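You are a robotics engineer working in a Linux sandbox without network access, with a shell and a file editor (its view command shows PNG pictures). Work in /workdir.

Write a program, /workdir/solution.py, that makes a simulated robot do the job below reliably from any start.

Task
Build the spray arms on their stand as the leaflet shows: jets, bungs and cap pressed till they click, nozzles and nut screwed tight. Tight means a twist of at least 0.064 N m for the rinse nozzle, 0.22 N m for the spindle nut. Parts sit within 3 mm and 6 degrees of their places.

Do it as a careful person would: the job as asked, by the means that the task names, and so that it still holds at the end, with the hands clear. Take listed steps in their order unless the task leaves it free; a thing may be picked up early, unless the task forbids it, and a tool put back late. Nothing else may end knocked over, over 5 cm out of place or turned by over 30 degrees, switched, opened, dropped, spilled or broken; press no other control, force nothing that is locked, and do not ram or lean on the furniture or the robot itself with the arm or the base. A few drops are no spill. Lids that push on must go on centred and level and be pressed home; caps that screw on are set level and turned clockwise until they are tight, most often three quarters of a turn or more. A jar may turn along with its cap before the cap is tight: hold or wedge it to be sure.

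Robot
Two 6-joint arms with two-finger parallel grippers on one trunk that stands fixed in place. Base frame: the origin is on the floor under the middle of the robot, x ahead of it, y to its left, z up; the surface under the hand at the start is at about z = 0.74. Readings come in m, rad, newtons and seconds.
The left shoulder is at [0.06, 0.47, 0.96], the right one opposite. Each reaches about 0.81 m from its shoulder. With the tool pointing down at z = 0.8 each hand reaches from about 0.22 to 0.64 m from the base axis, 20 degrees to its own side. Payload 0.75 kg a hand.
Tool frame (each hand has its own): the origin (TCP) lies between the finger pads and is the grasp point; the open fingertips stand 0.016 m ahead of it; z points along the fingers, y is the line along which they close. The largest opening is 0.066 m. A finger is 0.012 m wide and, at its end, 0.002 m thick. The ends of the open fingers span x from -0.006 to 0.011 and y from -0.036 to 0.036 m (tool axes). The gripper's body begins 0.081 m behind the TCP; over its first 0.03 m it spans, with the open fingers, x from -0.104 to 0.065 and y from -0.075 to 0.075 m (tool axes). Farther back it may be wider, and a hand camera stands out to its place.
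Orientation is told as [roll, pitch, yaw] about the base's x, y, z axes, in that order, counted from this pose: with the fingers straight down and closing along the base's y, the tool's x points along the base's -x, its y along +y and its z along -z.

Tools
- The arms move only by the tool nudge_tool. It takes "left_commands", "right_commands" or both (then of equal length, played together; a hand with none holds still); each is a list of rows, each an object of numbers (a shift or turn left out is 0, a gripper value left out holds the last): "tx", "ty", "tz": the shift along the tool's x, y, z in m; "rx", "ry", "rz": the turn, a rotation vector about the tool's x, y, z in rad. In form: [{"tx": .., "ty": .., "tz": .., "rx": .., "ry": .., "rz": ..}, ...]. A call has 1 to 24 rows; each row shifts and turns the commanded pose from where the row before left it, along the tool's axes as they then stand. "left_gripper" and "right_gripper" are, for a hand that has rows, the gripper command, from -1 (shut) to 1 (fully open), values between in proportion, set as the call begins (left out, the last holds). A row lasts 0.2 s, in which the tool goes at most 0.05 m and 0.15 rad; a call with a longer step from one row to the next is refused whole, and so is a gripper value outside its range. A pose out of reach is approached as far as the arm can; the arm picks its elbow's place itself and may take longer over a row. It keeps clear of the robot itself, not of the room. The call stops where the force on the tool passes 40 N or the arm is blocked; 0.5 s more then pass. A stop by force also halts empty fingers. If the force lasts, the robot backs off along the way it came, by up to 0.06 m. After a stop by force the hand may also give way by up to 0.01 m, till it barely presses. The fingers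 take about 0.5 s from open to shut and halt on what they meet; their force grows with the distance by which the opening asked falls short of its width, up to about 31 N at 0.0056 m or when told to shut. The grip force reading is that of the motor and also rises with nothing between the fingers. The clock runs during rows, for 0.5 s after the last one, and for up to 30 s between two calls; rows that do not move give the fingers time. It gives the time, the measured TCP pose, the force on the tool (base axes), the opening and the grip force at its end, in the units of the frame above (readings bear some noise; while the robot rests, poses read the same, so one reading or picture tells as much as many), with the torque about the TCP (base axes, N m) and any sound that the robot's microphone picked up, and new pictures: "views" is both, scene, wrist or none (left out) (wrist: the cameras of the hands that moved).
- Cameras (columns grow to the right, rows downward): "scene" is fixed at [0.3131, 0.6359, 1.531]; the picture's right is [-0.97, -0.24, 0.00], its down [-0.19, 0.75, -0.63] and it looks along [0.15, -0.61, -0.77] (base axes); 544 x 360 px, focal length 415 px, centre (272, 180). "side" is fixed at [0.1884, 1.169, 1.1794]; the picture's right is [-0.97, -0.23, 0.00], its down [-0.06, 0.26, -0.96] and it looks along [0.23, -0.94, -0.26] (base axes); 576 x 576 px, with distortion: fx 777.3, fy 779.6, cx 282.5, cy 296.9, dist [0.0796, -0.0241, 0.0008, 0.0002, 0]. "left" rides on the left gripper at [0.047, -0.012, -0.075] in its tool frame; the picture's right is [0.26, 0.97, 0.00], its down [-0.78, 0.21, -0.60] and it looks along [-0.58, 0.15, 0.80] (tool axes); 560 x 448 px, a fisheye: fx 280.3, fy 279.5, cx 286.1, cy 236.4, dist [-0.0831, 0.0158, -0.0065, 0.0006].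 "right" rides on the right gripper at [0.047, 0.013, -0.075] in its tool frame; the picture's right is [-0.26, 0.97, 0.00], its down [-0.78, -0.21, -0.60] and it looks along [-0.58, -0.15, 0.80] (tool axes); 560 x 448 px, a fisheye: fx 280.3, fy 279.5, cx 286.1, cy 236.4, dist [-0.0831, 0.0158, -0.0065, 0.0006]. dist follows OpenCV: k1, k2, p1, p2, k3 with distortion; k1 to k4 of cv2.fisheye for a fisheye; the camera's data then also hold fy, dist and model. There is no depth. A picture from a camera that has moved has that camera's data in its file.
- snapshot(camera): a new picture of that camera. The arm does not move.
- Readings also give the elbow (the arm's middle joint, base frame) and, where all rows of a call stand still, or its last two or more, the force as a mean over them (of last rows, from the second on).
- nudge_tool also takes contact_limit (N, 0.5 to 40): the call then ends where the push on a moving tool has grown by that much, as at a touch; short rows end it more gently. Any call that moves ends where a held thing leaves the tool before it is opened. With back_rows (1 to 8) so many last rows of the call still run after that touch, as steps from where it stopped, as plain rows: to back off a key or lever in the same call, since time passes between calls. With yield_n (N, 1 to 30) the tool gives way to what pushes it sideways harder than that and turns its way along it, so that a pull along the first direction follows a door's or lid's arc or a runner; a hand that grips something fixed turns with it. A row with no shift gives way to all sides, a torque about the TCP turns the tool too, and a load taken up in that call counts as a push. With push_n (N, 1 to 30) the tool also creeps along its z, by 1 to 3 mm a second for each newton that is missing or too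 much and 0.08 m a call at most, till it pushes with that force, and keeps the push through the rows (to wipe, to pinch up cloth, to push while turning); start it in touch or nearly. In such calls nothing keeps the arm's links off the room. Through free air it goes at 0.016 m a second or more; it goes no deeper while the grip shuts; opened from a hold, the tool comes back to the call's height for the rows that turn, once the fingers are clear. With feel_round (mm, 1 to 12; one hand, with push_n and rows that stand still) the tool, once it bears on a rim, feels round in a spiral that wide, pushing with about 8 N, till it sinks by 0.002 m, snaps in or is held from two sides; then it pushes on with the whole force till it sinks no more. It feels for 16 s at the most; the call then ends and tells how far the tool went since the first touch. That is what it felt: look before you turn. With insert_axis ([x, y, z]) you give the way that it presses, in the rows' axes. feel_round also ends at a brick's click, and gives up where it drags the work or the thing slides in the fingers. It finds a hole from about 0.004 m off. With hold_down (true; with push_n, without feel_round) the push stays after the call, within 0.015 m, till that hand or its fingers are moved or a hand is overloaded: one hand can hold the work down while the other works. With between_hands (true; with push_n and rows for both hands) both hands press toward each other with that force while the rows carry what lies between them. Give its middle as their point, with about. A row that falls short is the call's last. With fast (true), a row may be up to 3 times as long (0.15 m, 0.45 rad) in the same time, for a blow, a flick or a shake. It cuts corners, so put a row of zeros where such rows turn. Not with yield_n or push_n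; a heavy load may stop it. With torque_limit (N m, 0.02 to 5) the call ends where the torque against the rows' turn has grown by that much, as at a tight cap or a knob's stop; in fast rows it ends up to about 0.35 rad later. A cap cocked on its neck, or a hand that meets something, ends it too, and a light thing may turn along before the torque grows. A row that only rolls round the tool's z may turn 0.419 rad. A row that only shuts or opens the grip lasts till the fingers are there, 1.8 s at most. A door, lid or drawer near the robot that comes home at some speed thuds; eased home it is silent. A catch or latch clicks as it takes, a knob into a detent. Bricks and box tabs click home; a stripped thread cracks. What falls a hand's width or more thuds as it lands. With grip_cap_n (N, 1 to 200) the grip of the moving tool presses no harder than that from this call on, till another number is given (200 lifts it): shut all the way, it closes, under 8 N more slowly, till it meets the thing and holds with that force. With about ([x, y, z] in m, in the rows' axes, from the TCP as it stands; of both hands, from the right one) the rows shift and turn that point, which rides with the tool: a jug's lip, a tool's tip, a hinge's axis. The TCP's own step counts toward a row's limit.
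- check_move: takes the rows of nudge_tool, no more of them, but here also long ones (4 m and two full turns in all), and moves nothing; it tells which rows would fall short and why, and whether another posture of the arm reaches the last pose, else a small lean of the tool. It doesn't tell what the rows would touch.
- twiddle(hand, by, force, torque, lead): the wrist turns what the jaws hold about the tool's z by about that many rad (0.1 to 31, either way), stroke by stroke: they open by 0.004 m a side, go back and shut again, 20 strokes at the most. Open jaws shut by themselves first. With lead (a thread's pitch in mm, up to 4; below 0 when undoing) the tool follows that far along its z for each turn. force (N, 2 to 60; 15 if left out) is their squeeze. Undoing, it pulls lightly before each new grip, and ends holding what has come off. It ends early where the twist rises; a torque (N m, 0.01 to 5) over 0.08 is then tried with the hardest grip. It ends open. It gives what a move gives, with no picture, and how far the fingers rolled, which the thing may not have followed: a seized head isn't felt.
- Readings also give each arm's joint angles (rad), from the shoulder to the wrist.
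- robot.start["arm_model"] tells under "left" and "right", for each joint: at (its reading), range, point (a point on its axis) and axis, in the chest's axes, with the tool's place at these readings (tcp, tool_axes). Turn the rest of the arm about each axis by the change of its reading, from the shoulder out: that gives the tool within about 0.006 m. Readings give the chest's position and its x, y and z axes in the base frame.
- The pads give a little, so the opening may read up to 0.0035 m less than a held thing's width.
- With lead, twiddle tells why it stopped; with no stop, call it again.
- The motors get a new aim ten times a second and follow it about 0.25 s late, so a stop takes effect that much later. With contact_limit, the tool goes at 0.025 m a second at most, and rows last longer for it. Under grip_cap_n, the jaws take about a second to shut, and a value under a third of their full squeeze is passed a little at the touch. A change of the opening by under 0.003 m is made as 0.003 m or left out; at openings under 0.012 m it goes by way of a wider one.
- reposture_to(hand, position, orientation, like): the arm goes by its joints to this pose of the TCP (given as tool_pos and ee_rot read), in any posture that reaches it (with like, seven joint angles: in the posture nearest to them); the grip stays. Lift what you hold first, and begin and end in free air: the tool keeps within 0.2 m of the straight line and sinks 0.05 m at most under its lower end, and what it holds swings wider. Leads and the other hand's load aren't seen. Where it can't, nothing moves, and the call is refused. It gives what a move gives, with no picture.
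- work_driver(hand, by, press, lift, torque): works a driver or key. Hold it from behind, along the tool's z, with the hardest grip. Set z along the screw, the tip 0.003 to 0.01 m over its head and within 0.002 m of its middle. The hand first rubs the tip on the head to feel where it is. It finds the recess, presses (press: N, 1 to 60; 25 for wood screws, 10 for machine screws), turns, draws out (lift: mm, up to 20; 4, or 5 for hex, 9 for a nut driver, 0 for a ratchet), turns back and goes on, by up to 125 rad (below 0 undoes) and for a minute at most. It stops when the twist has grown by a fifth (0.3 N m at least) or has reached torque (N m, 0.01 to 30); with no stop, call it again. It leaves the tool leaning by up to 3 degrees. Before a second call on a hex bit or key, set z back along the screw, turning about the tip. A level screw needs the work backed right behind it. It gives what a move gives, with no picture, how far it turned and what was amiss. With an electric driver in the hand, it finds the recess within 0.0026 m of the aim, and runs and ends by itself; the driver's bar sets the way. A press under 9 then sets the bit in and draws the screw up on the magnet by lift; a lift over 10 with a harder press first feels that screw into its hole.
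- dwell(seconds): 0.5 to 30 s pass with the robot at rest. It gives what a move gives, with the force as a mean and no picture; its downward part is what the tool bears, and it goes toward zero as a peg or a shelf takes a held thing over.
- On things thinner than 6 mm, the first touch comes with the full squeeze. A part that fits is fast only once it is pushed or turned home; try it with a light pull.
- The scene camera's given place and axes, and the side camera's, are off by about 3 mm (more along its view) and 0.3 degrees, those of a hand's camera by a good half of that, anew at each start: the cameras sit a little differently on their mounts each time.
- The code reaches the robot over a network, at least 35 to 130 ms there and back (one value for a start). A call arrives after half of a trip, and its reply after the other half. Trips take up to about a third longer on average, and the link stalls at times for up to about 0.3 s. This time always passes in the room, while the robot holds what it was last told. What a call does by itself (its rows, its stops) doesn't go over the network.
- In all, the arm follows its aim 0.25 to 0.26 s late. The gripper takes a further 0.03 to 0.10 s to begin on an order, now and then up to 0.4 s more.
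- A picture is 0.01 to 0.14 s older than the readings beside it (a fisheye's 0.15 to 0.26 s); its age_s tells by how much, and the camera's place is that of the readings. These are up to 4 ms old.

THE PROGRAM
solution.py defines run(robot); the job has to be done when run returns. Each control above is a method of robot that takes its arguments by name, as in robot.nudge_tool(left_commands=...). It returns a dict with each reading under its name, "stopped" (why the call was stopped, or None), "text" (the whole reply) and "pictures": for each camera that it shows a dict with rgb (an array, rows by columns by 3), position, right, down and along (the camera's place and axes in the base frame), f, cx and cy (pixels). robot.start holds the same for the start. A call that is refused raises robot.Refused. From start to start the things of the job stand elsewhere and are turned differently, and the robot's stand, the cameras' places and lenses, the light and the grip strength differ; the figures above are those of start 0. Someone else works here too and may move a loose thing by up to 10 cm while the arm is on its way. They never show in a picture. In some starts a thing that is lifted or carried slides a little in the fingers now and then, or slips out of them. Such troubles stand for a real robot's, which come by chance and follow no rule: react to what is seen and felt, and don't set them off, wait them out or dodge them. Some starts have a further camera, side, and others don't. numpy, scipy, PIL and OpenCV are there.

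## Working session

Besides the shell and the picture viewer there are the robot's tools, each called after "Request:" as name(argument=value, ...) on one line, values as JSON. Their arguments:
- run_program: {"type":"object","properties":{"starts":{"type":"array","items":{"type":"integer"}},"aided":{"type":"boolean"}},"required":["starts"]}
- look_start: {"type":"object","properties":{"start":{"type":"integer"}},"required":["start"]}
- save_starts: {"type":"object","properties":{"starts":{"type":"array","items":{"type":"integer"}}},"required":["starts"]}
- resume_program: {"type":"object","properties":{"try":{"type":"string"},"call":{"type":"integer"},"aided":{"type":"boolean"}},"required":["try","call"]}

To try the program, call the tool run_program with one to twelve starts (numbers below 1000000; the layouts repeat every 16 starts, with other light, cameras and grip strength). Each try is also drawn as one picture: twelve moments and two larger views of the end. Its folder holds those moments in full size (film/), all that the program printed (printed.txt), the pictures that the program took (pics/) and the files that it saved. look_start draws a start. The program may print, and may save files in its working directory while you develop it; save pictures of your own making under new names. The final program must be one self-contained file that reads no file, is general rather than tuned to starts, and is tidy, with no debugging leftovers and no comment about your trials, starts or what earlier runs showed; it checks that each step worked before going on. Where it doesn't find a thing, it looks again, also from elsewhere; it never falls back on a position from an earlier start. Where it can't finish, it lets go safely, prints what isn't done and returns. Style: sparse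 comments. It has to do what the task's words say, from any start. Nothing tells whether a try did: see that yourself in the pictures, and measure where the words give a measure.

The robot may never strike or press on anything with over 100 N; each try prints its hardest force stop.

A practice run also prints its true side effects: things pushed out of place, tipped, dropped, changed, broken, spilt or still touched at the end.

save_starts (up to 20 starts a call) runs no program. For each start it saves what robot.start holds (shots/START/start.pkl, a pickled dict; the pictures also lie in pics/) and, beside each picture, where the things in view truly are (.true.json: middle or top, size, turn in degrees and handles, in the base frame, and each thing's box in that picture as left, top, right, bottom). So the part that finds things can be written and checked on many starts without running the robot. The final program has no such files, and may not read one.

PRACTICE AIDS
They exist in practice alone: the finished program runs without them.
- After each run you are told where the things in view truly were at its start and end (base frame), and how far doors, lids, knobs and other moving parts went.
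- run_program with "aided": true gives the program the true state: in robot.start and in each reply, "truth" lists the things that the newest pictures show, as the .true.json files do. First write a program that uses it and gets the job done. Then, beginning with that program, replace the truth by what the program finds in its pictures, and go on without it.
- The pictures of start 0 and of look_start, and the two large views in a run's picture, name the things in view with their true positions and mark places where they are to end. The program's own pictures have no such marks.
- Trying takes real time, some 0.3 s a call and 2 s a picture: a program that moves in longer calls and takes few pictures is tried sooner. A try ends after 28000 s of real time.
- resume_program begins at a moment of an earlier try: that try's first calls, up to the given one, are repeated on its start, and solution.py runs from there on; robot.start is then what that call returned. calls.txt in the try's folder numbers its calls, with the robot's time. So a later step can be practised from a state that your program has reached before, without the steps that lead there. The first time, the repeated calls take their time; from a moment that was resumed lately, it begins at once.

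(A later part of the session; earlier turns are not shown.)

```bash
cd /workdir && wc -l src/* && cat src/a_base.py src/e_arm.py src/f_models.py
```

```text
   116 src/a_base.py
    85 src/b_shape.py
   205 src/c_eye.py
    48 src/d_chain.py
   192 src/e_arm.py
   193 src/f_models.py
    83 src/g_cal.py
   183 src/h_look.py
   229 src/i_world.py
   235 src/j_plan.py
   506 src/k_job.py
  2075 total
"""Builds the spray arm set on its stand, in the order of the leaflet."""
import contextlib
import itertools

import cv2
import numpy as np
from scipy import ndimage
from scipy.optimize import linear_sum_assignment
from scipy.spatial.transform import Rotation

MM = 1e-3
DEG = np.pi / 180
TABLE = 0.74
EX, EY, EZ = np.eye(3)
DOWN = np.diag([-1.0, 1.0, -1.0])
norm = np.linalg.norm
cv2.setNumThreads(1)


class Trouble(Exception):
    """A step did not work out."""


def unit(v):
    return v / (norm(v, axis=-1, keepdims=True) + 1e-12)


def turn(v):
    return cv2.Rodrigues(np.asarray(v, float))[0]


def turn_of(R):
    return Rotation.from_matrix(R).as_rotvec()


def spin(axis, angle):
    """Turns about a coordinate axis, for one angle or an array of them."""
    i, j = (axis + 1) % 3, (axis + 2) % 3
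    R = np.zeros(np.shape(angle) + (3, 3))
    R[..., axis, axis] = 1
    R[..., i, i] = R[..., j, j] = np.cos(angle)
    R[..., j, i] = np.sin(angle)
    R[..., i, j] = -R[..., j, i]
    return R


def nearest_turn(M):
    U, _, V = np.linalg.svd(M)
    return U @ V


def turn_between(a, b):
    c = np.cross(a, b)
    if norm(c) < 1e-9:
        return np.eye(3) if a @ b > 0 else turn(np.pi * unit(np.cross(a, [0.6, 0.8, 0.01])))
    return turn(unit(c) * np.arctan2(norm(c), a @ b))


def frame(p=(0, 0, 0), R=np.eye(3)):
    T = np.zeros(np.broadcast_shapes(np.shape(p)[:-1], R.shape[:-2]) + (4, 4))
    T[..., :3, :3], T[..., :3, 3], T[..., 3, 3] = R, p, 1
    return T


def flat(x, y, z, yaw):
    return frame((x, y, z), spin(2, yaw))


def inv(T):
    return frame(-T[:3, :3].T @ T[:3, 3], T[:3, :3].T)


def apply(T, P):
    return np.asarray(P) @ T[:3, :3].T + T[:3, 3]


def moved(T, d):
    """T shifted by d[:3] and turned by d[3:] about its own origin, in the outer axes."""
    M = T.copy()
    M[:3, 3] += d[:3]
    M[:3, :3] = turn(d[3:]) @ T[:3, :3]
    return M


def raised(T, height):
    return frame(T[..., :3, 3] + EZ * height, T[..., :3, :3])


def gap(A, B):
    return np.r_[A[:3, 3] - B[:3, 3], turn_of(A[:3, :3] @ B[:3, :3].T)]


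def heading(v):
    return np.arctan2(v[..., 1], v[..., 0])


def along(a):
    return np.stack([np.cos(a), np.sin(a), np.zeros(np.shape(a))], -1)


def wrap(a, period=2 * np.pi):
    return (a + period / 2) % period - period / 2


def grid(*axes):
    return [a.ravel() for a in np.meshgrid(*axes, indexing="ij")]


def attitude(yaw, tilt):
    """The tool pointing down and by tilt toward the heading yaw. The fingers close level, across that heading."""
    return spin(2, yaw) @ spin(1, -tilt) @ DOWN


def tool_at(point, R, offset):
    """The tool poses of attitude R that have their point offset at the given point."""
    return frame(point - (R @ np.asarray(offset)[..., None])[..., 0], R)
class Arm:
    """Moves a hand to true poses, allowing for the calibration and for the joints' friction."""

    BAND = np.array([3.0, 3.5, 7.7, 3.6, 5.2, 4.1]) * 1e-3
    RUN_UP = np.array([3.0, 0, 0, 4.0, -6.0, 5.0]) * 1e-3
    SAG = np.array([0, 0.0395, 0.030, 0.06, 0.06, 0])
    STIFFNESS = np.array([68.0, 270.0, 220.0, 60.0, 130.0, 12.0])

    def __init__(self, robot, side):
        self.robot, self.side = robot, side
        self.chain = Chain(robot.start["arm_model"][side], np.array(robot.start["chest position"]))
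        self.offsets, self.trim = np.zeros(6), np.eye(4)
        self.take(robot.start)
        picture = robot.start["pictures"][side]
        self.mount = inv(self.reading) @ camera_pose(picture)
        self.aim, self.weight, self.sounds, self.gain = self.q, 0.0, "", np.ones(3, np.float32)

    def take(self, reply):
        side, self.reply = self.side, reply
        self.reading = frame(reply[side + "_tool_pos"],
                             Rotation.from_euler("xyz", reply[side + "_ee_rot"]).as_matrix() @ DOWN)
        q = self.chain.from_readings(reply[side + "_joint angles"])
        J = self.chain.jacobian(q)
        noise = np.diag([0.25] * 3 + [1.2] * 3) ** 2
        self.q = q + J.T @ np.linalg.solve(J @ J.T + noise, gap(self.reading, self.chain.pose(q)))
        self.opening = reply[side + "_grip_width"]

    def pose_at(self, q):
        return self.chain.pose(q + self.offsets) @ self.trim

    @property
    def pose(self):
        return self.pose_at(self.q)

    def eye(self):
        eye = Eye(self.reply["pictures"][self.side], self.pose @ self.mount)
        eye.arm, eye.q, eye.opening = self, self.q, self.opening
        eye.mask(self.fingers(self.opening))
        return eye

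    def fingers(self, opening):
        return [apply(inv(self.mount), (piece + EY * opening / 2) * (1, side, 1)) for side in (-1, 1) for piece in FINGER]

    def joints(self, T):
        return self.chain.joints(T @ inv(self.trim)) - self.offsets

    def give(self, q, force, point=(0, 0, 0)):
        """How far the joints' aims have to lead for a point of the tool to push with this force."""
        return force @ self.chain.jacobian(q, apply(self.chain.pose(q), point))[:3] / self.STIFFNESS

    def friction(self, q):
        """The middle and the half width of the band of leads within which the joints stay at rest."""
        T = self.chain.pose(q)
        lead = self.SAG * self.chain.jacobian(q, T[:3, 3] - 0.12 * T[:3, 2])[2]
        if self.weight:
            lead = lead + self.give(q, EZ * self.weight)
        return lead, self.BAND + np.abs(lead) * (0, 0.6, 0, 0, 0, 0)

    def lead(self, q):
        return self.friction(q)[0]

    def sync(self):
        """Makes the commanded pose a known one again, without moving."""
        self.aim = self.q + self.lead(self.q)
        T = self.chain.pose(self.aim)
        with contextlib.suppress(self.robot.Refused):
            self.take(self.robot.reposture_to(
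                hand=self.side, position=T[:3, 3].tolist(), like=list(self.reply[self.side + "_joint angles"]),
                orientation=Rotation.from_matrix(T[:3, :3] @ DOWN).as_euler("xyz").tolist()))

    def send(self, aims, opening=None, look=False, **more):
        """Plays the joint aims, one to a row."""
        if opening is not None:
            more[self.side + "_gripper"] = float(np.clip(opening / (33 * MM) - 1, -1, 1))
        rows, last = [], self.chain.pose(self.aim)
        for q in aims:
            T = self.chain.pose(q)
            step = inv(last) @ T
            rows.append(dict(zip(("tx", "ty", "tz", "rx", "ry", "rz"),
                                 np.r_[step[:3, 3], turn_of(step[:3, :3])].tolist())))
            last = T
        for first in range(0, len(rows), 24):
            views = {"views": "wrist"} if look and first + 24 >= len(rows) else {}
            self.take(self.robot.nudge_tool(**{self.side + "_commands": rows[first:first + 24]}, **more, **views))
            self.sounds += str(self.reply.get("heard") or "")
            if self.reply["stopped"] or "out of reach" in self.reply["text"]:
                self.aim = self.q
                raise Trouble(f"the {self.side} arm fell short: {self.reply['stopped'] or 'out of reach'}")
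        self.aim = aims[-1]

    def follow(self, path, rest=0, learn=True, push=0.0, **more):
        """Goes through the joint positions. Each aim leads by the dead band on the side that the joint moves to.

        The commanded pose drifts; learn corrects the idea of it by the miss, and suits moves that end in free air.
        """
        aims, last = [], self.q
        lead, band = self.friction(self.q)
        lean = np.clip((self.aim - self.q - lead) / band, -1, 1)
        for q in path:
            lean = np.clip(lean + (q - last) / 0.0005, -1, 1)
            lead, band = self.friction(q)
            aims.append(q + lead + lean * band + (self.give(q, -EZ * push) if push else 0))
            last = q
        self.send(split(self.chain, self.aim, aims, 2.9 if more.get("fast") else 1) + aims[-1:] * rest, **more)
        if learn:
            self.aim = self.aim - 0.6 * np.clip(path[-1] - self.q, -0.015, 0.015)

    def line(self, goal, speed=0.03, start=None):
        path = [self.q if start is None else start]
        first = self.pose_at(path[0])
        d = gap(goal, first)
        for s in eased(max(norm(d[:3]), 0.25 * norm(d[3:])), speed):
            path.append(path[-1] + wrap(self.joints(moved(first, d * s)) - path[-1]))
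        return list(np.clip(path[1:], self.chain.LOW - 0.1, self.chain.HIGH + 0.1))

    def arc(self, goal, speed=0.044, start=None):
        start = self.q if start is None else start
        d = self.joints(goal) - start
        size = max(norm(goal[:3, 3] - self.pose_at(start)[:3, 3]), 0.33 * np.abs(d[:5]).max(), 0.25 * abs(d[5]))
        return [start + d * s for s in eased(size, speed)]

    def sinking(self, q, point):
        """The rates at which the three big joints lower a point of the tool. The wrist, which sticks, stays at rest."""
        return np.r_[np.linalg.solve(self.chain.jacobian(q, apply(self.chain.pose(q), point))[:3, :3], -EZ), 0, 0, 0]

    def settle(self, goal, point, tolerance, tries=4, **more):
        """Comes down to the pose, anew till a point of the tool is within a level and an upright tolerance."""
        q = self.line(goal)[-1]
        back = self.sinking(q, point) * 8 * MM + self.RUN_UP
        blocked = 0
        for _ in range(tries):
            miss = apply(goal, point) - apply(self.pose, point)
            if norm(miss[:2]) < tolerance[0] and abs(miss[2]) < tolerance[1]:
                break
            self.follow(self.line(self.pose_at(q - back), 0.01) + [q - back * share for share in (1, 0.5, 0.15, 0)], **more)
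            blocked = blocked + 1 if (apply(self.pose, point) - apply(goal, point))[2] > 4.5 * MM else 0
            if blocked > 1:
                raise Trouble(f"the {self.side} hand rests on something")

    def sink(self, point, depth):
        """Lowers a point of the tool. The joints that are to rest get the middles of their bands, lest they creep."""
        aim = self.q + self.lead(self.q)
        aim[1:3] = self.aim[1:3]
        self.lead_to(aim + self.sinking(self.q, point) * depth, (0.5, 0.8, 1))

    def work_in(self, point):
        """Bears down lightly on a point of the tool, and rocks it."""
        q = self.q + self.sinking(self.q, point) * 2 * MM
        sways = ((0, 0), (0, 1), (1, 1), (1, -1), (-1, -1), (-1, 1), (0, 1), (0, -0.1))
        self.follow([q + (0.004 * a, 0, 0, 0, 0.006 * b, 0) for a, b in sways], learn=False, push=4.5)

    def lead_to(self, aim, shares):
        self.send(split(self.chain, self.aim, [self.aim + (aim - self.aim) * share for share in shares]))

    def feel_down(self):
        """Feels round for the opening under what is held."""
        with contextlib.suppress(Trouble):
            self.send([self.aim] * 2, push_n=8, feel_round=3, insert_axis=(-self.pose[2, :3]).tolist())
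        self.sync()

    def twist(self):
        """The torque with which the wrist turns clockwise."""
        return (self.aim[5] - self.q[5] - self.BAND[5]) * self.STIFFNESS[5]

    def grip(self, opening):
        self.send([self.aim], opening)


def camera_pose(picture):
    return frame(picture["position"], nearest_turn(np.array([picture["right"], picture["down"], picture["along"]]).T))


def eased(length, speed):
    """Shares of a way, one to a row, that slow down toward its end."""
    left, step = [0.0], max(0.2 * speed, min(speed, 1.5 * MM))
    while left[-1] + 1.3 * step < length:
        left.append(left[-1] + step)
        step = min(2.5 * step, speed)
    return [1 - d / max(length, 1e-9) for d in left[::-1]]


def split(chain, start, aims, scale=1):
    """The aims, with more of them put in where a step is too long for one row."""
    out = []
    for q in aims:
        d = gap(chain.pose(q), chain.pose(start))
        n = int(max(norm(d[:3]) / 0.045, norm(d[3:]) / 0.135, np.abs(q - start).max() / 0.2) / scale) + 1
        out += [start + (q - start) * (k + 1) / n for k in range(n)]
        start = q
    return out


SPINDLE, SPINDLE_STEP = 121 * MM, 91.3 * MM


def finger_shape():
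    s = Shape()
    for a, b, step, weight in (((-0.5, 0, 15.7), (7.2, 0, 15.7), 0.8, 1.5),
                               ((-2.42, 0.19, 13), (-23.4, 6, -45), 2, 1),
                               ((8.59, 3.01, 13.5), (16.89, 21, -28), 2, 1),
                               ((1.74, 1.95, -8), (-26.95, 6.16, -45), 3, 0.3),
                               ((2.99, 2.56, -8), (7.62, 4.54, -30), 3, 0.5)):
        s.line(np.array(a) * MM, np.array(b) * MM, step * MM, weight)
    return s


def stand_shape():
    """The low cradles lie on the x axis, the high ones on the y axis."""
    s = Shape()
    half, top = 110 * MM, 6 * MM
    corners = np.array([(1, 1, 0), (-1, 1, 0), (-1, -1, 0), (1, -1, 0), (1, 1, 0)]) * half
    s.path(corners + EZ * top, step=5 * MM)
    s.path(corners, step=5 * MM, weight=0.4)
    s.box(corners[2], corners[0] + EZ * top)
    s.column((0, 0), (half, half), 0, top)
    for u, v, wide, outer, inner, seat, ear in ((EX, EY, 21.3, 21.7, 17.4, 30, 39.7), (EY, EX, 15.4, 15.9, 11.2, 68, 77.8)):
        for end in (-1, 1):
            def at(a, b, z):
                return (end * u * (89.25 + 5.85 * a) + v * b + EZ * z) * MM
            s.box(at(-1, -wide, 6), at(1, wide, seat))
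            s.column(at(0, 0, 0), at(1, outer, 0) - at(0, 0, 0), 0, ear * MM)
            for k in (-1, 1):
                s.box(at(-1, k * wide, seat), at(1, k * (inner + wide) / 2, (seat + ear) / 2))
                for b, z, weight in ((outer, ear, 1), (inner, seat, 1), (wide, 6, 0.5)):
                    s.line(at(-1, k * b, z), at(1, k * b, z), 3 * MM, weight)
                s.line(at(k, -inner, seat), at(k, inner, seat))
                s.line(at(k, -wide, 6), at(k, wide, 6), weight=0.5)
                for a in (-1, 1):
                    s.path([at(a, k * wide, 6), at(a, k * wide, seat), at(a, k * outer, ear), at(a, k * inner, seat)])
    s.drum(21.6 * MM, top, 21.6 * MM, 18.5 * MM, n=3, weight=0.5)
    s.drum(19.2 * MM, 18.5 * MM, 19.2 * MM, 22.4 * MM, n=0)
    s.drum(5.85 * MM, 22.4 * MM, 5.85 * MM, 91.3 * MM, n=16, weight=0.5)
    s.drum(4.9 * MM, 91.3 * MM, 4.9 * MM, 119.8 * MM, n=8, weight=0.5)
    for r, z, n, weight in ((21.6, 6, 24, 0.5), (21.6, 18.5, 24, 0.5), (19.2, 22.5, 36, 1), (5.85, 91.3, 12, 0.5),
                            (3.9, 120.7, 12, 1)):
        s.circle(r * MM, z * MM, n=n, weight=weight)
    s.column((0, 0), (0, 0), 21.6 * MM, 23 * MM)
    s.column((0, 0), (0, 0), 8 * MM, SPINDLE)
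    return s


def lathe(profile, marks=(), faint=()):
    """A round thing from its outline (radius, height in mm) and further circles that show on it."""
    s = Shape()
    outline = np.array(profile) * MM
    for (r0, z0), (r1, z1) in zip(outline, outline[1:]):
        if z1 > z0:
            s.drum(r0, z0, r1, z1, n=int((z1 - z0) / (1.8 * MM)))
    for k, (r, z) in enumerate(list(profile) + list(marks)):
        s.circle(r * MM, z * MM, n=int(np.clip(3 * r, 10, 32)), weight=0.25 if k in faint else 1.0)
    return s


def bar(length, width, height, holes):
    s = Shape()
    x, y, h = length / 2 * MM, width / 2 * MM, height * MM
    corners = np.array([(x, y, 0), (-x, y, 0), (-x, -y, 0), (x, -y, 0), (x, y, 0)])
    s.box(corners[2], corners[0] + EZ * h)
    s.column((0, 0), (x, y), 0, h)
    s.path(corners + EZ * h, step=5 * MM)
    s.path(corners, step=5 * MM, weight=0.3)
    s.circle(6.3 * MM, h, n=16)
    for at, r in holes:
        for end in (-1, 1):
            s.circle(r * MM, h, (end * at * MM, 0), n=14)
    return s


def tray(collars, pegs=()):
    s = Shape()
    x, y, r, z = 163 * MM, 99.7 * MM, 13 * MM, 4.5 * MM
    for k, (u, v) in enumerate(((1, 1), (-1, 1), (-1, -1), (1, -1))):
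        s.circle(r, z, (u * (x - r), v * (y - r)), 4, arc=(k * np.pi / 2, (k + 1) * np.pi / 2))
    s.box((-x, -y, 0), (x, y, 4 * MM))
    s.column((0, 0), (x, y), 0, 4 * MM)
    for k in (-1, 1):
        s.line((r - x, k * y, z), (x - r, k * y, z), 7 * MM)
        s.line((k * x, r - y, z), (k * x, y - r, z), 7 * MM)
        s.column((0, k * (y - 2.5 * MM)), (x - 3 * MM, 0), 3 * MM, 11 * MM)
        s.column((k * (x - 2.5 * MM), 0), (0, y - 3 * MM), 3 * MM, 11 * MM)
    for a, b, outer, inner in np.reshape(collars, (-1, 4)) * MM:
        s.drum(outer, 4 * MM, outer, 13 * MM, (a, b), 0)
        s.column((a, b), (0, 0), outer, 13 * MM)
        s.circle(outer, 13 * MM, (a, b), 14, 0.6)
        s.circle(inner, 13 * MM, (a, b), 10, 0.6)
        s.circle(outer, 4 * MM, (a, b), 14, 0.3)
    for at in np.reshape(pegs, (-1, 2)) * MM:
        s.column(at, (0, 0), 13 * MM, 11 * MM)
        s.column(at, (0, 0), 5 * MM, 17 * MM)
    return s


class Kind:
    """A kind of thing, with sizes in mm and its frame in the middle of its underside.

    It is gripped at the height hold, and sits higher by loose until it is pressed till it clicks (N) or screwed tight (N m).
    """

    def __init__(self, name, colour, shape, width, height, length=0, hold=0, stem=0, bore=0, squeeze=10, loose=0, pitch=0,
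                 weight=0, click=0, tight=0):
        self.name, self.colour, self.shape, self.weight, self.click, self.tight = name, colour, shape, weight, click, tight
        self.width, self.height, self.length, self.hold, self.stem, self.bore, self.squeeze, self.loose, self.pitch = (
            v * MM for v in (width, height, length, hold, stem, bore, squeeze, loose, pitch))
        self.middle = frame(EZ * self.height / 2)


def plug(tip, stem, head, crown, marks=()):
    return lathe([(tip, 0), (stem, 2.4), (stem, 8), (head, 8), (head, 19), (crown, 21)], marks, [1])


JET = Kind("jet", "blue", plug(2.8, 4.1, 7.45, 5.5, [(2.4, 21)]), 15, 21, hold=15.5, stem=8, loose=1.4, click=20)
BUNG = Kind("bung", "black", plug(4.5, 5.8, 10.9, 9), 22, 21, hold=15.5, stem=8, loose=1.4, click=20)
NOZZLE = Kind("nozzle", "brass", plug(2.6, 3.9, 9.45, 7.5, [(1, 21)]), 19, 21, hold=15.5, stem=8, loose=2.8, pitch=1,
              tight=0.064)
RING = Kind("ring", "white", lathe([(16, 0), (16, 8)], [(6.4, 8)]), 32, 8, hold=4, bore=12.8)
SPACER = Kind("spacer", "grey", lathe([(10.6, 0), (10.6, 20)], [(6.8, 20)], [0]), 21.5, 20, hold=10, bore=13.6)
NUT = Kind("nut", "black", lathe([(14, 0), (14, 4), (17.3, 4), (17.3, 15.3), (16.3, 16)], [(5.5, 16)], [0, 1, 3]), 35, 16,
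           hold=10, loose=9.5, pitch=1.6, tight=0.22)
CAP = Kind("cap", "red", lathe([(8.8, 0), (8.8, 8.4), (9, 12.4), (7, 14.4), (3, 15.8)], (), [3, 4]), 18, 16, hold=6.5,
           squeeze=3.6, loose=1, click=11)
WIDE = Kind("wide arm", (-1, 0, 1), bar(300, 32.3, 18, [(40, 4.3), (72, 4.3), (104, 4.3), (136, 6.1)]), 32, 18, 300,
            hold=8, weight=4.6)
NARROW = Kind("narrow arm", (-1, 0, 1), bar(264, 20.2, 14, [(58, 4.1), (118, 4.1)]), 20, 14, 264, hold=6.5, weight=2)
STAND = Kind("stand", (-1, 0, 0.8), stand_shape(), 220, 6, 220)
TRAY = Kind("tray", (1, -1.4, 0), tray([]), 200, 4, 326)
TRAYS = (Kind("tray", None, tray([(x, y, 8.6, 4.7) for x in (-75, -25, 25) for y in (-59.5, -14.5)]
                                 + [(80, y, 10.5, 6.6) for y in (-59.5, -14.5)]), 200, 4, 326),
         Kind("tray", None, tray([(x, y, 8.1, 4.5) for x in (-100, -55) for y in (60, 12)], [(0, 64), (0, 10)]), 200, 4, 326))


class Thing:
    """A thing and its pose. trust is 0 where that is a guess, 1 where it was seen from afar and 2 from close by."""

    def __init__(self, kind, T, trust=1):
        self.kind, self.T, self.trust = kind, T, trust

    @property
    def middle(self):
        return apply(self.T, EZ * self.kind.height / 2)

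    @property
    def lying(self):
        return abs(self.T[2, 2]) < 0.6

    @property
    def bottom(self):
        return apply(self.T, self.kind.shape.points)[:, 2].min()

    @property
    def level_axis(self):
        """Its axis as it would be on a level floor."""
        return along(heading(self.T[:3, 2])) if self.lying else EZ * np.sign(self.T[2, 2])

    def rested(self):
        """The same thing, set level if it nearly is."""
        R = turn_between(self.T[:3, 2], self.level_axis)
        if norm(turn_of(R)) > 0.1:
            return self
        return Thing(self.kind, frame(self.middle, R @ self.T[:3, :3]) @ inv(self.kind.middle), self.trust)

    def columns(self):
        """Rows of x, y, heading, half length, half width, rounding and top."""
        kind, (x, y, z) = self.kind, self.middle
        if kind.length:
            rows = np.array(kind.shape.columns)
            rows[:, :2] = apply(self.T, rows[:, :3])[:, :2]
            rows[:, 2] = heading(self.T[:3, 0])
            rows[:, 6] += self.T[2, 3] + abs(self.T[2, 0]) * kind.length / 2
            return rows
        r, h = kind.width / 2, kind.height / 2
        if self.lying:
            return np.array([(x, y, heading(self.T[:3, 2]), h - 3 * MM, r - 3 * MM, 3 * MM, z + r)])
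        return np.array([(x, y, 0, 0, 0, r, z + h)])


def beside(columns, P):
    """The level distance of each point from each column, negative inside."""
    x, y, yaw, a, b, r, _ = columns.T.astype(P.dtype)
    dx, dy = P[..., :1] - x, P[..., 1:2] - y
    u, v = np.abs(dx * np.cos(yaw) + dy * np.sin(yaw)) - a, np.abs(dy * np.cos(yaw) - dx * np.sin(yaw)) - b
    return outside(u, v) - r


def outside(u, v):
    return np.sqrt(np.maximum(u, 0) ** 2 + np.maximum(v, 0) ** 2) + np.minimum(np.maximum(u, v), 0)
```

```bash
cd /workdir && cat src/k_job.py
```

```text
class Hands:
    """Moves the arms about the table, and keeps the knowledge of it up to date."""

    def __init__(self, robot):
        self.robot, self.world = robot, World()
        self.arms = [Arm(robot, side) for side in ("left", "right")]
        self.out, self.held, self.origin, self.target, self.searches = None, None, None, np.eye(4), 0

    def nearest(self, point):
        return self.arms[int(point[1] < 0)]

    def travel(self, arm, goal, opening=None, look=True):
        if self.out not in (None, arm):
            self.park()
        self.out, self.target = arm, goal
        balls = hand_balls(max(opening or 0, arm.opening), self.held)
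        arm.follow(way_to(self.world, arm, goal, balls), rest=2 * look, opening=opening, look=look)
        return arm.eye() if look else None

    def park(self):
        if self.out:
            self.travel(self.out, frame((0.3, 0.36 * np.sign(self.out.chain.shoulder[1]), 0.97), DOWN), look=False)
        self.out = None

    def view(self, arm, point, offset, *how, **more):
        arm = self.out if self.held else arm
        goal = outlook(self.world, arm, point, np.array(offset), *how, held=self.held, **more)
        return self.travel(arm, goal, None if self.held else OPEN)

    def retreat(self, arm):
        """Rises till the fingers are free to open."""
        poses = raised(arm.pose, np.arange(0.02, 0.15, 0.01)[:, None])
        free = self.world.clearance(poses, hand_balls(OPEN, self.held)) > 8 * MM
        arm.follow(arm.line(poses[free.argmax() if free.any() else -1], 0.015), learn=False)

    def table_views(self, arm):
        side, twist = np.sign(arm.chain.shoulder[1]), (-1) ** self.searches
        for x, y, turned, tilt in ((0.34, 0.07, 0.7, 0), (0.56, 0.12, 0.3, 0.3), (0.55, 0.26, -0.6, 0.2),
                                   (0.53, 0.44, 0.5, 0.1), (0.35, 0.44, -0.9, 0), (0.36, 0.25, 1.0, -0.1)):
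            yield self.view(arm, np.array([x, side * y, TABLE]), EZ * 0.17, turned * side * twist, tilt, high=True)

    def stand_views(self, arm):
        for distance, turned, tilt in ((0.2, 0, 0.2), (0.15, 0.9, 0.3), (0.15, -0.9, 0.3)):
            yield self.view(arm, self.world.stand.T[:3, 3] + EZ * 0.03, EZ * distance, turned, tilt, high=True)

    def seek_stand(self, eyes, sway=1.0):
        """Looks for the stand in the pictures, and then from above."""
        near = self.world.stand.T[:3, 3] if self.world.stand else np.array([0.5, 0, TABLE])
        more = (self.view(arm, near + shift, EZ * 0.24, turned, 0.2, high=True)
                for shift, turned in ((0, 0), (-0.08 * EX, 0.8), (0.08 * EX, -0.8))
                for arm in sorted(self.arms, key=lambda arm: arm is not self.out))
        for eye in itertools.chain(eyes, more):
            stand = self.world.find_stand(eye, sway)
            if stand:
                self.world.stand = stand
                return
        raise Trouble("the stand is not to be seen")

    def survey(self):
        """Calibrates the arms and their cameras, and finds the stand, the trays and the parts."""
        world, calibration, eyes = self.world, Calibration(self.arms), []
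        for arm in self.arms:
            first = arm.eye()
            arm.sync()
            arm.follow(arm.arc(frame((0.33, 0.33 * np.sign(arm.chain.shoulder[1]), 0.97), DOWN)), rest=2,
                       opening=30 * MM, look=True)
            fit_mount(arm, [first, arm.eye()])
        scene = self.robot.start["pictures"]["scene"]
        world.stand = world.find_stand(Eye(scene, camera_pose(scene)))
        if not world.stand:
            self.seek_stand([], 6.0)
        calibration.add_mark(world.stand, 8 * MM)
        for arm in self.arms:
            seen = []
            for eye in itertools.chain(self.stand_views(arm), self.table_views(arm)):
                share = calibration.sight(eye, world.stand, 0.55)
                stand = 0 < share < 0.4 and world.find_stand(eye, 1.0 if calibration.knows(arm) else 6.0)
                if stand:
                    world.stand = stand
                    calibration.add_mark(stand, 15 * MM)
                    share = calibration.sight(eye, stand, 0.55)
                eyes.append(eye)
                seen += [(eye, world.stand)] * int(share > 0.55)
                calibration.solve(eyes)
            if not calibration.knows(arm):
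                raise Trouble(f"the {arm.side} hand's camera doesn't see the stand")
            arm.gain = colour_gain(seen)
        self.park()
        world.find_trays(eyes)
        for mark in world.trays:
            calibration.add_mark(mark, 4 * MM)
            for eye in eyes:
                calibration.sight(eye, mark, 0.5)
        calibration.solve(eyes)
        world.map_table(eyes)
        world.find_parts(eyes)

    def search(self):
        """Looks the whole table over again, from other sides than the last time."""
        world = self.world
        self.searches += 1
        world.phantoms = world.phantoms if self.searches % 3 else []
        eyes = [eye for arm in sorted(self.arms, key=lambda arm: arm is not self.out)
                for eye in itertools.chain(self.stand_views(arm), self.table_views(arm))]
        self.locate(eyes[9], 6 * MM)
        world.find_trays(eyes)
        world.find_parts(eyes)

    def inspect(self, part):
        point = part.middle
        arm = self.nearest(point)
        distance = 0.17 if part.kind.length else 0.09
        self.world.find_again([self.view(arm, point, EZ * distance, turned) for turned in (-0.7, 0.7)], part)

    def locate(self, eye, shift=2 * MM, without=None):
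        """The fit of the stand in the picture; None if it had to be sought elsewhere."""
        covers = [(self.held.kind.shape, inv(eye.arm.mount) @ self.held.T)] if self.held else []
        if without and without.filled:
            covers.append((without.kind.shape, inv(eye.T) @ self.world.seated(without).T))
        for shift in (shift, shift + 8 * MM):
            fit = self.world.fit_stand(eye, self.world.stand.T, shift, 1.0, covers, without)
            if fit.share > 0.55 and fit.count > 40:
                self.world.stand = Thing(STAND, fit.T)
                return fit
        self.seek_stand([])

    def approach(self, arm, pose, opening=None):
        """Goes to the pose, which is given on the stand, and returns the stand's fit as seen from there."""
        local = inv(self.world.stand.T) @ pose
        for _ in range(3):
            goal = self.world.stand.T @ local
            if arm.chain.slack(arm.joints(goal)) < 0.01:
                break
            eye = self.travel(arm, goal, opening)
            if self.held:
                self.check_held(eye)
            fit = self.locate(eye)
            if fit and norm(gap(self.world.stand.T @ local, goal)[:3]) < 8 * MM:
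                return fit
        raise Trouble("the stand is not where it was")

    def check_held(self, eye):
        """Measures how the part lies in the fingers."""
        kind, camera = self.held.kind, inv(eye.arm.mount)
        part = inv(frame(PAD)) @ self.held.T

        stand = [(STAND.shape, inv(eye.T) @ self.world.stand.T)]

        def fitted(spread):
            sight = Sight(eye, kind.shape, lambda x: camera @ moved(frame(PAD), x) @ part, lambda x: stand)
            fit = Fit([sight], spread).search().refine()
            return (fit.share, moved(frame(PAD), fit.x) @ part) if len(sight.P) > 15 else (0.5, self.held.T)

        share, T = fitted((2 * MM, 0.7 * MM, 2 * MM, 0.015, 0.06, 0.015))
        if share < 0.7:
            wider = fitted((5 * MM, 0.7 * MM, 5 * MM, 0.04, 0.3, 0.04))
            share, T = wider if wider[0] > max(share + 0.08, 0.55) else (share, T)
        if share < 0.38:
            raise Trouble(f"the {kind.name} is not in the fingers as it should be")
        self.held = Thing(kind, T)

    def pick(self, arm, station, grip):
        """Takes up the part, unless it turns out to lie otherwise than was thought."""
        world, part = self.world, station.thing
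        kind, choice = part.kind, station.choice[self.arms.index(arm), grip]
        width, above = span(kind, grip), raised(station.tools[choice], HOVER)
        wide = [min(width + more, OPEN) for more in (3 * PLAY, 2 * PLAY)]
        wide = [w for w in wide if world.clearance(above[None], hand_balls(w), part)[0] > 4 * MM] + [width + PLAY]
        eye = self.travel(arm, above, wide[0])
        if part.bottom < TABLE + 20 * MM:
            world.shade(eye)
        lean = (0.02, 0.02, 0.02) if kind.length else (0.05, 0.05, 0.08 if part.lying else 0.001)
        fit = fit_in([eye], kind, part.T, (2 * MM, 2 * MM, MM) + lean, 1200)
        seen = Thing(kind, fit.T).rested()
        if fit.share < (0.45 if part.trust == 2 else 0.62) or fit.count < 15:
            part.trust = 0
            return False
        tool = grasps(seen)[0][choice]
        arm.settle(tool, PAD, (MM, 1.2 * MM), opening=width + PLAY)
        world.loose.remove(part)
        self.held, self.origin = Thing(kind, inv(arm.pose) @ seen.T), seen
        self.held.T[1, 3] -= self.held.middle[1]
        arm.grip(width - kind.squeeze)
        if not self.holding(arm) or not -4.5 * MM < arm.opening - width < 3 * MM:
            raise Trouble(f"the fingers missed the {kind.name}")
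        arm.weight = kind.weight
        arm.follow(arm.line(raised(arm.pose, 30 * MM), 0.008), rest=2, learn=False, look=True)
        self.check_held(arm.eye())
        return True

    def holding(self, arm):
        kind = self.held.kind
        return arm.opening > span(kind, grip_of(self.held.T[:3, 2])) - kind.squeeze + 1.2 * MM

    def release(self, arm):
        arm.grip(min(max(arm.opening, 5 * MM) + PLAY + 1.5 * MM, OPEN))
        self.held, arm.weight = None, 0.0
        self.retreat(arm)

    def set_down(self, arm, stations):
        """Puts the held part on the station that suits the grip best."""
        k, grip = self.arms.index(arm), grip_of(self.held.T[:3, 2])
        station = min(stations, key=lambda s: s.toll[k, grip], default=None)
        if not station or station.toll[k, grip] == np.inf:
            return False
        tool, kind = station.tools[station.way_in[k, grip]].copy(), self.held.kind
        self.check_held(self.travel(arm, raised(tool, 25 * MM)))
        part = Thing(kind, tool @ self.held.T)
        tool[:2, 3] += (station.thing.middle - part.middle)[:2]
        tool[2, 3] += max(station.thing.bottom - part.bottom, -1.5 * MM)
        arm.settle(tool, PAD, (3 * MM, 1.5 * MM), 2)
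        self.world.loose.append(Thing(kind, station.thing.T, 0))
        self.release(arm)
        return True

    def recover(self):
        """Frees the hand after a mishap."""
        arm, world = self.out, self.world
        if not arm:
            return
        arm.sync()
        if self.held and self.holding(arm):
            self.retreat(arm)
            kind = self.held.kind
            stations = [Station(world, self.arms, self.origin)] if kind.length else stopovers(world, self.arms, kind)
            if self.set_down(arm, stations):
                return
            self.travel(arm, raised(self.origin.T @ inv(self.held.T), 2 * MM), look=False)
        if self.held:
            part = Thing(self.held.kind, arm.pose @ self.held.T, 0)
            part.T[2, 3] += world.floor(part.middle) - part.bottom
            world.loose.append(part)
        self.release(arm)


class Job(Hands):
    """Builds the spray arms."""

    first_heading = 0.0

    def haul(self):
        """Draws the stand into good reach."""
        world = self.world
        for _ in range(4):
            plan = best_haul(world, self.arms, self.first_heading)
            if not plan:
                return
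            arm, first, last = plan
            local, shift = inv(world.stand.T) @ first, apply(last, PAD) - apply(first, PAD)
            tool = self.approach(arm, raised(first, 45 * MM), 32 * MM).frames[None] @ local
            arm.settle(tool, PAD, (2 * MM, 2 * MM), 2)
            arm.grip(0)
            if arm.opening > 7 * MM:
                with contextlib.suppress(Trouble):
                    self.pull(arm, shift, turn_of(last[:3, :3] @ first[:3, :3].T))
            moved_to = arm.pose @ inv(tool) @ world.stand.T
            world.stand = Thing(STAND, flat(*moved_to[:2, 3], TABLE, heading(moved_to[:3, 0])))
            arm.grip(30 * MM)
            self.retreat(arm)
            self.locate(self.view(arm, world.stand.T[:3, 3], EZ * 0.16, high=True), 8 * MM)

    def pull(self, arm, shift, turned):
        end, R, force = apply(arm.pose, PAD) + shift, arm.pose[:3, :3], 9.0
        for _ in range(24):
            here = apply(arm.pose, PAD)
            left, way = (end - here) @ unit(shift), unit((end - here) * (1, 1, 0))
            if left < 8 * MM:
                break
            step = min(0.6 * left, 18 * MM)
            share = np.clip(1 - (left - step) / norm(shift), 0, 1)
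            q = arm.line(tool_at(end - way * (left - step), turn(turned * share) @ R, PAD))[-1]
            lead = q + arm.give(q, way * force + EZ * 7, PAD) - arm.q
            lead *= min(1, 0.072 / norm(arm.chain.jacobian(q)[:3] @ lead))
            arm.lead_to(arm.q + arm.lead(q) + lead, (0.3, 0.6, 1))
            force = np.clip(force + 150 * (0.8 * step - (apply(arm.pose, PAD) - here) @ way), 3, 18)
        arm.follow([arm.q] * 2, learn=False)

    def place(self, arm, goal):
        """Puts the held part in its hole or on the spindle."""
        world, kind = self.world, goal.kind
        for attempt in range(4):
            yaws = np.arange(2) * np.pi if kind.length else YAWS
            tools = world.pose(goal) @ frame(R=spin(2, yaws)) @ inv(self.held.T)
            cost = ease(world, arm, tools, kind.width + PLAY, lift=goal.entry + 12 * MM)
            if cost.min() == np.inf:
                raise Trouble(f"the {kind.name} can't be brought to its place in this grip")
            outward = unit((tools[:, :3, 3] - arm.chain.shoulder) * (1, 1, 0))
            cost += 0.05 * np.abs(arm.joints(tools) - arm.q).max(1) - CROSS * (tools[:, :3, 1] * outward).sum(1) ** 2
            fit = self.approach(arm, raised(tools[cost.argmin()], goal.entry + 12 * MM))
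            arm.sounds = ""
            if self.insert(arm, goal, fit.frames[goal.carrier] @ goal.local, attempt > 1):
                goal.filled, goal.proud, goal.wound, self.held = True, kind.loose, 0.0, None
                if kind.click:
                    self.press(arm, goal, PAD)
                self.release(arm)
                return self.examine(arm, goal)
            world.mishaps.append(self.target)
        raise Trouble(f"the {kind.name} would not go on")

    def insert(self, arm, goal, seat, feel):
        """Lowers the part to its seat, pecking round if it meets the rim, and tells whether it got there."""
        kind, tip, part = goal.kind, self.held.T[:3, 3], arm.pose @ self.held.T
        R = turn_between(part[:3, 2], seat[:3, 2]) @ part[:3, :3]
        if kind.length:
            R = spin(2, wrap(heading(seat[:3, 0]) - heading(R[:, 0]), np.pi)) @ R

        def tool(height, offset=(0, 0)):
            return frame(apply(seat, (*offset, height)), R) @ inv(self.held.T)

        def now():
            return apply(inv(seat) @ arm.pose, tip)

        def lower(height, passed, feel):
            if now()[2] > height + 3 * MM:
                arm.follow(arm.line(tool(height), 0.008), learn=False)
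            if feel and now()[2] > passed:
                arm.feel_down()
            return now()[2] < passed

        misses, inside = [], kind.loose + 2.2 * MM if goal.carrier else goal.entry - 2.5 * MM
        while now()[2] > inside and len(misses) < PECKS:
            arm.settle(tool(goal.entry + 4 * MM, next_aim(misses)), tip, (0.7 * MM if goal.carrier else MM, 1.5 * MM), 3)
            arm.sink(tip, now()[2] - goal.entry + (3.5 if goal.carrier else 6.5) * MM)
            misses.append(now()[:2])
            if now()[2] > inside:
                arm.work_in(tip)
            if feel and now()[2] > inside:
                arm.feel_down()
                break
        step = -1.0 if goal.carrier else SPINDLE_STEP - goal.local[2, 3]
        if (now()[2] < inside and (step < 3 * MM or lower(max(step - 8 * MM, -2 * MM), step - 2.5 * MM, True))
                and (goal.carrier or lower(kind.loose - 2 * MM, kind.loose + 3 * MM, feel)) and norm(now()[:2]) < 4 * MM):
            return True
        arm.follow(arm.line(tool(goal.entry + 12 * MM), 0.008), learn=False)
        return False

    def press(self, arm, goal, point):
        rest = arm.aim
        try:
            for share in (0.65, 0.95, 1.2, 1.45, 1.7):
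                if "snap" not in arm.sounds:
                    arm.lead_to(rest + arm.give(arm.q, -EZ * share * goal.kind.click, point), (0.5, 1, 1))
        finally:
            goal.done = "snap" in arm.sounds
            goal.proud *= not goal.done
        arm.lead_to(rest, (0.7, 1))

    def press_again(self, goal):
        """Presses on the part's top with the fingers shut."""
        world, kind = self.world, goal.kind
        yaw, tilt = grid(YAWS, TILTS)
        tips = np.c_[3.4 + 5 * np.clip(tilt / 0.15, -1, 1), 0 * tilt, 0 * tilt + 15.7] * MM
        tools = tool_at(apply(world.pose(goal), EZ * (kind.height + 4 * MM)), attitude(yaw, tilt), tips)
        costs = np.array([ease(world, arm, tools, 0) for arm in self.arms])
        k, best = np.unravel_index(costs.argmin(), costs.shape)
        if costs[k, best] == np.inf:
            raise Trouble(f"no hand can press the {kind.name}")
        arm, tip = self.arms[k], tips[best]
        seat = self.approach(arm, raised(tools[best], 25 * MM), 30 * MM).frames[goal.carrier] @ goal.local
        top = apply(seat, EZ * (kind.height + max(goal.proud, kind.loose) + 4 * MM))
        arm.grip(0)
        arm.settle(tool_at(top, tools[best][:3, :3], tip), tip, (0.8 * MM, 1.5 * MM))
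        arm.sounds = ""
        arm.sink(tip, 6 * MM + goal.proud)
        self.press(arm, goal, tip)
        self.retreat(arm)
        goal.tries += 1
        self.examine(arm, goal)

    def screw(self, goal):
        """Turns the part clockwise, stroke by stroke, down its thread and on while the fingers slip on it."""
        kind, part = goal.kind, self.world.seated(goal)
        arm, tilt, first, last = best_stroke(self.world, self.arms, part, self.out)
        yaws = np.linspace(first, last, int((first - last) / (0.26 - 0.12 * abs(tilt))) + 2)
        height = (pad_points(part, np.array([tilt]))[0] - part.T[:3, 3])[2]
        opening, spare = kind.width + 1.4 * PLAY, 1.2 * kind.pitch + 0.3 * MM
        above = tool_at(apply(part.T, EZ * (height + 25 * MM)), attitude(first, tilt), PAD)
        seat = self.approach(arm, above, opening).frames[goal.carrier] @ goal.local
        left, slips, at = max(goal.proud, kind.loose - goal.wound) + spare, 0, 0
        for _ in range(24):
            point = apply(seat, EZ * (height + max(left - spare, 0)))
            tools = tool_at(point, attitude(yaws, tilt), PAD)
            path = list(np.unwrap(arm.joints(tools), axis=0))
            if at:
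                arm.follow(path[at - 1::-1], rest=1, fast=True)
            arm.settle(tools[0], PAD, (1.5 * MM, 1.8 * MM), 3)
            arm.grip(kind.width - kind.squeeze)
            if not -4 * MM < arm.opening - kind.width < 2 * MM:
                raise Trouble(f"the fingers missed the {kind.name}")
            at, slipped = 0, False
            while at < len(path) - 1 and not slipped and (left > spare or at < 8):
                piece = path[at + 1:at + (7 if left > spare + 0.3 * kind.pitch else 5)]
                slipped = self.wind(arm, piece, point, kind.tight + 0.1 + 0.15 * abs(tilt))
                wound = len(piece) * (yaws[0] - yaws[1]) * kind.pitch / (2 * np.pi)
                at, left, goal.wound = at + len(piece), left - wound, goal.wound + wound
            slips += slipped and left < spare + kind.pitch
            arm.grip(opening)
            if left < 0 or slips > 2:
                goal.done, goal.tries = True, goal.tries + 1
                break
        goal.proud = max(left - spare, 0)
        self.retreat(arm)
        self.examine(arm, goal)

    def wind(self, arm, path, point, limit):
        """Turns what is gripped at the point, and tells whether it stuck: then the twist grows, or the fingers roll off."""
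        try:
            arm.follow(path, rest=1, learn=False, fast=True, push=2.5)
        except Trouble:
            arm.sync()
            return True
        return arm.twist() > limit or norm((apply(arm.pose, PAD) - point)[:2]) > 4 * MM

    def behold(self, arm, goal):
        """The pose, counted from its seat, of the part as seen from the side; None if there is no such part."""
        kind, point, found = goal.kind, self.world.seated(goal).middle, [(0.0, None)]
        facing = wrap(heading(-arm.pose[:3, 0]) - heading(point - arm.chain.shoulder))
        for turned in (facing, facing + 1.3, facing - 1.3):
            eye = self.view(arm, point, np.array([-0.06, 0, 0.04]) * (1.5 if kind.length else 1), turned, 0.1)
            stand = self.locate(eye, without=goal)
            for doubt, shift, lean in ((0, 0.4 * MM, 0.02), (0.12, 2 * MM, 0.01 if kind.length else 0.2)) * bool(stand):
                seat = inv(eye.T) @ stand.frames[goal.carrier] @ goal.local
                start = frame(EZ * ((goal.proud if goal.filled else kind.loose) + shift))
                sight = Sight(eye, kind.shape, lambda x: seat @ moved(start, x), lambda x: stand.covers)
                fit = Fit([sight], (shift, shift, 2 * MM + shift, lean, lean, 0.015)).search().refine()
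                found.append((fit.share * (fit.count > 25) - doubt, moved(start, fit.x)))
                if found[-1][0] > 0.62:
                    return found[-1][1]
        share, T = max(found, key=lambda fit: fit[0])
        return T if share > 0.5 else None

    def examine(self, arm, goal):
        """Checks that the part is in its place, and how high it sits."""
        world, kind, T = self.world, goal.kind, self.behold(arm, goal)
        expected = goal.filled
        goal.filled = T is not None and norm(T[:2, 3]) < 2.5 * MM and T[2, 3] < kind.loose + (5 if kind.click else 3.5) * MM
        goal.proud = max(T[2, 3], 0) if goal.filled else 0.0
        if kind.click:
            goal.done = goal.proud < (2.5 * MM if goal.done else 0.6 * kind.loose * (goal.tries > 1))
        elif kind.tight:
            goal.done = goal.done and goal.proud < min(0.5 + 0.5 * goal.tries, 2) * MM
        goal.done = goal.filled and (goal.done or not (kind.click or kind.tight))
        if goal.done:
            goal.proud = 0.0
        elif not goal.filled and T is not None:
            world.loose.append(Thing(kind, world.pose(goal) @ T, 2))
        elif not goal.filled and expected:
            world.loose.append(Thing(kind, world.pose(goal), 0))

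    def advance(self, step):
        """Does the next thing that this step of the leaflet needs."""
        world, kind = self.world, step[0].kind
        if self.held:
            return self.recover()
        for goal in step:
            if goal.filled and not goal.done:
                return self.screw(goal) if kind.tight else self.press_again(goal)
        parts, vacant = [part for part in world.loose if part.kind is kind], [goal for goal in step if not goal.filled]
        for part in parts:
            if not part.trust:
                return self.inspect(part)
        move = next_move(world, self.arms, parts, vacant) if parts else None
        if not move:
            self.search()
            for goal in vacant * all(part.kind is not kind or not part.trust for part in world.loose):
                self.examine(self.nearest(world.pose(goal)[:3, 3]), goal)
            return None
        arm, station, grip, where = move
        if not self.pick(arm, station, grip):
            return None
        if isinstance(where, Goal):
            return self.place(arm, where)
        if not self.set_down(arm, [where]):
            raise Trouble(f"the {kind.name} can't be set down in this grip")

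    def attempt(self, action, *arguments):
        """Runs the action, and frees the hand if it goes wrong."""
        for k, act in enumerate([lambda: action(*arguments)] + [self.recover] * 3):
            try:
                act()
                return k == 0
            except (Trouble, self.robot.Refused) as trouble:
                print(trouble)
                self.world.mishaps.append(self.target)
        return False

    def build(self):
        if not any(self.attempt(self.survey) for _ in range(2)):
            return
        self.first_heading = heading(self.world.stand.T[:3, 0])
        any(self.attempt(self.haul) for _ in range(3))
        for step in self.world.steps:
            self.searches, self.world.mishaps = 0, []
            for _ in range(16 + 8 * len(step)):
                if self.searches < 5 and not all(goal.done for goal in step):
                    self.attempt(self.advance, step)
            if not all(goal.done for goal in step):
                return


def run(robot):
    job = Job(robot)
    job.build()
    job.attempt(job.park)
    undone = [goal.kind.name for goal in job.world.goals if not goal.done]
    print("Not done: " + ", ".join(undone) if undone else "The spray arms are built.")
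```

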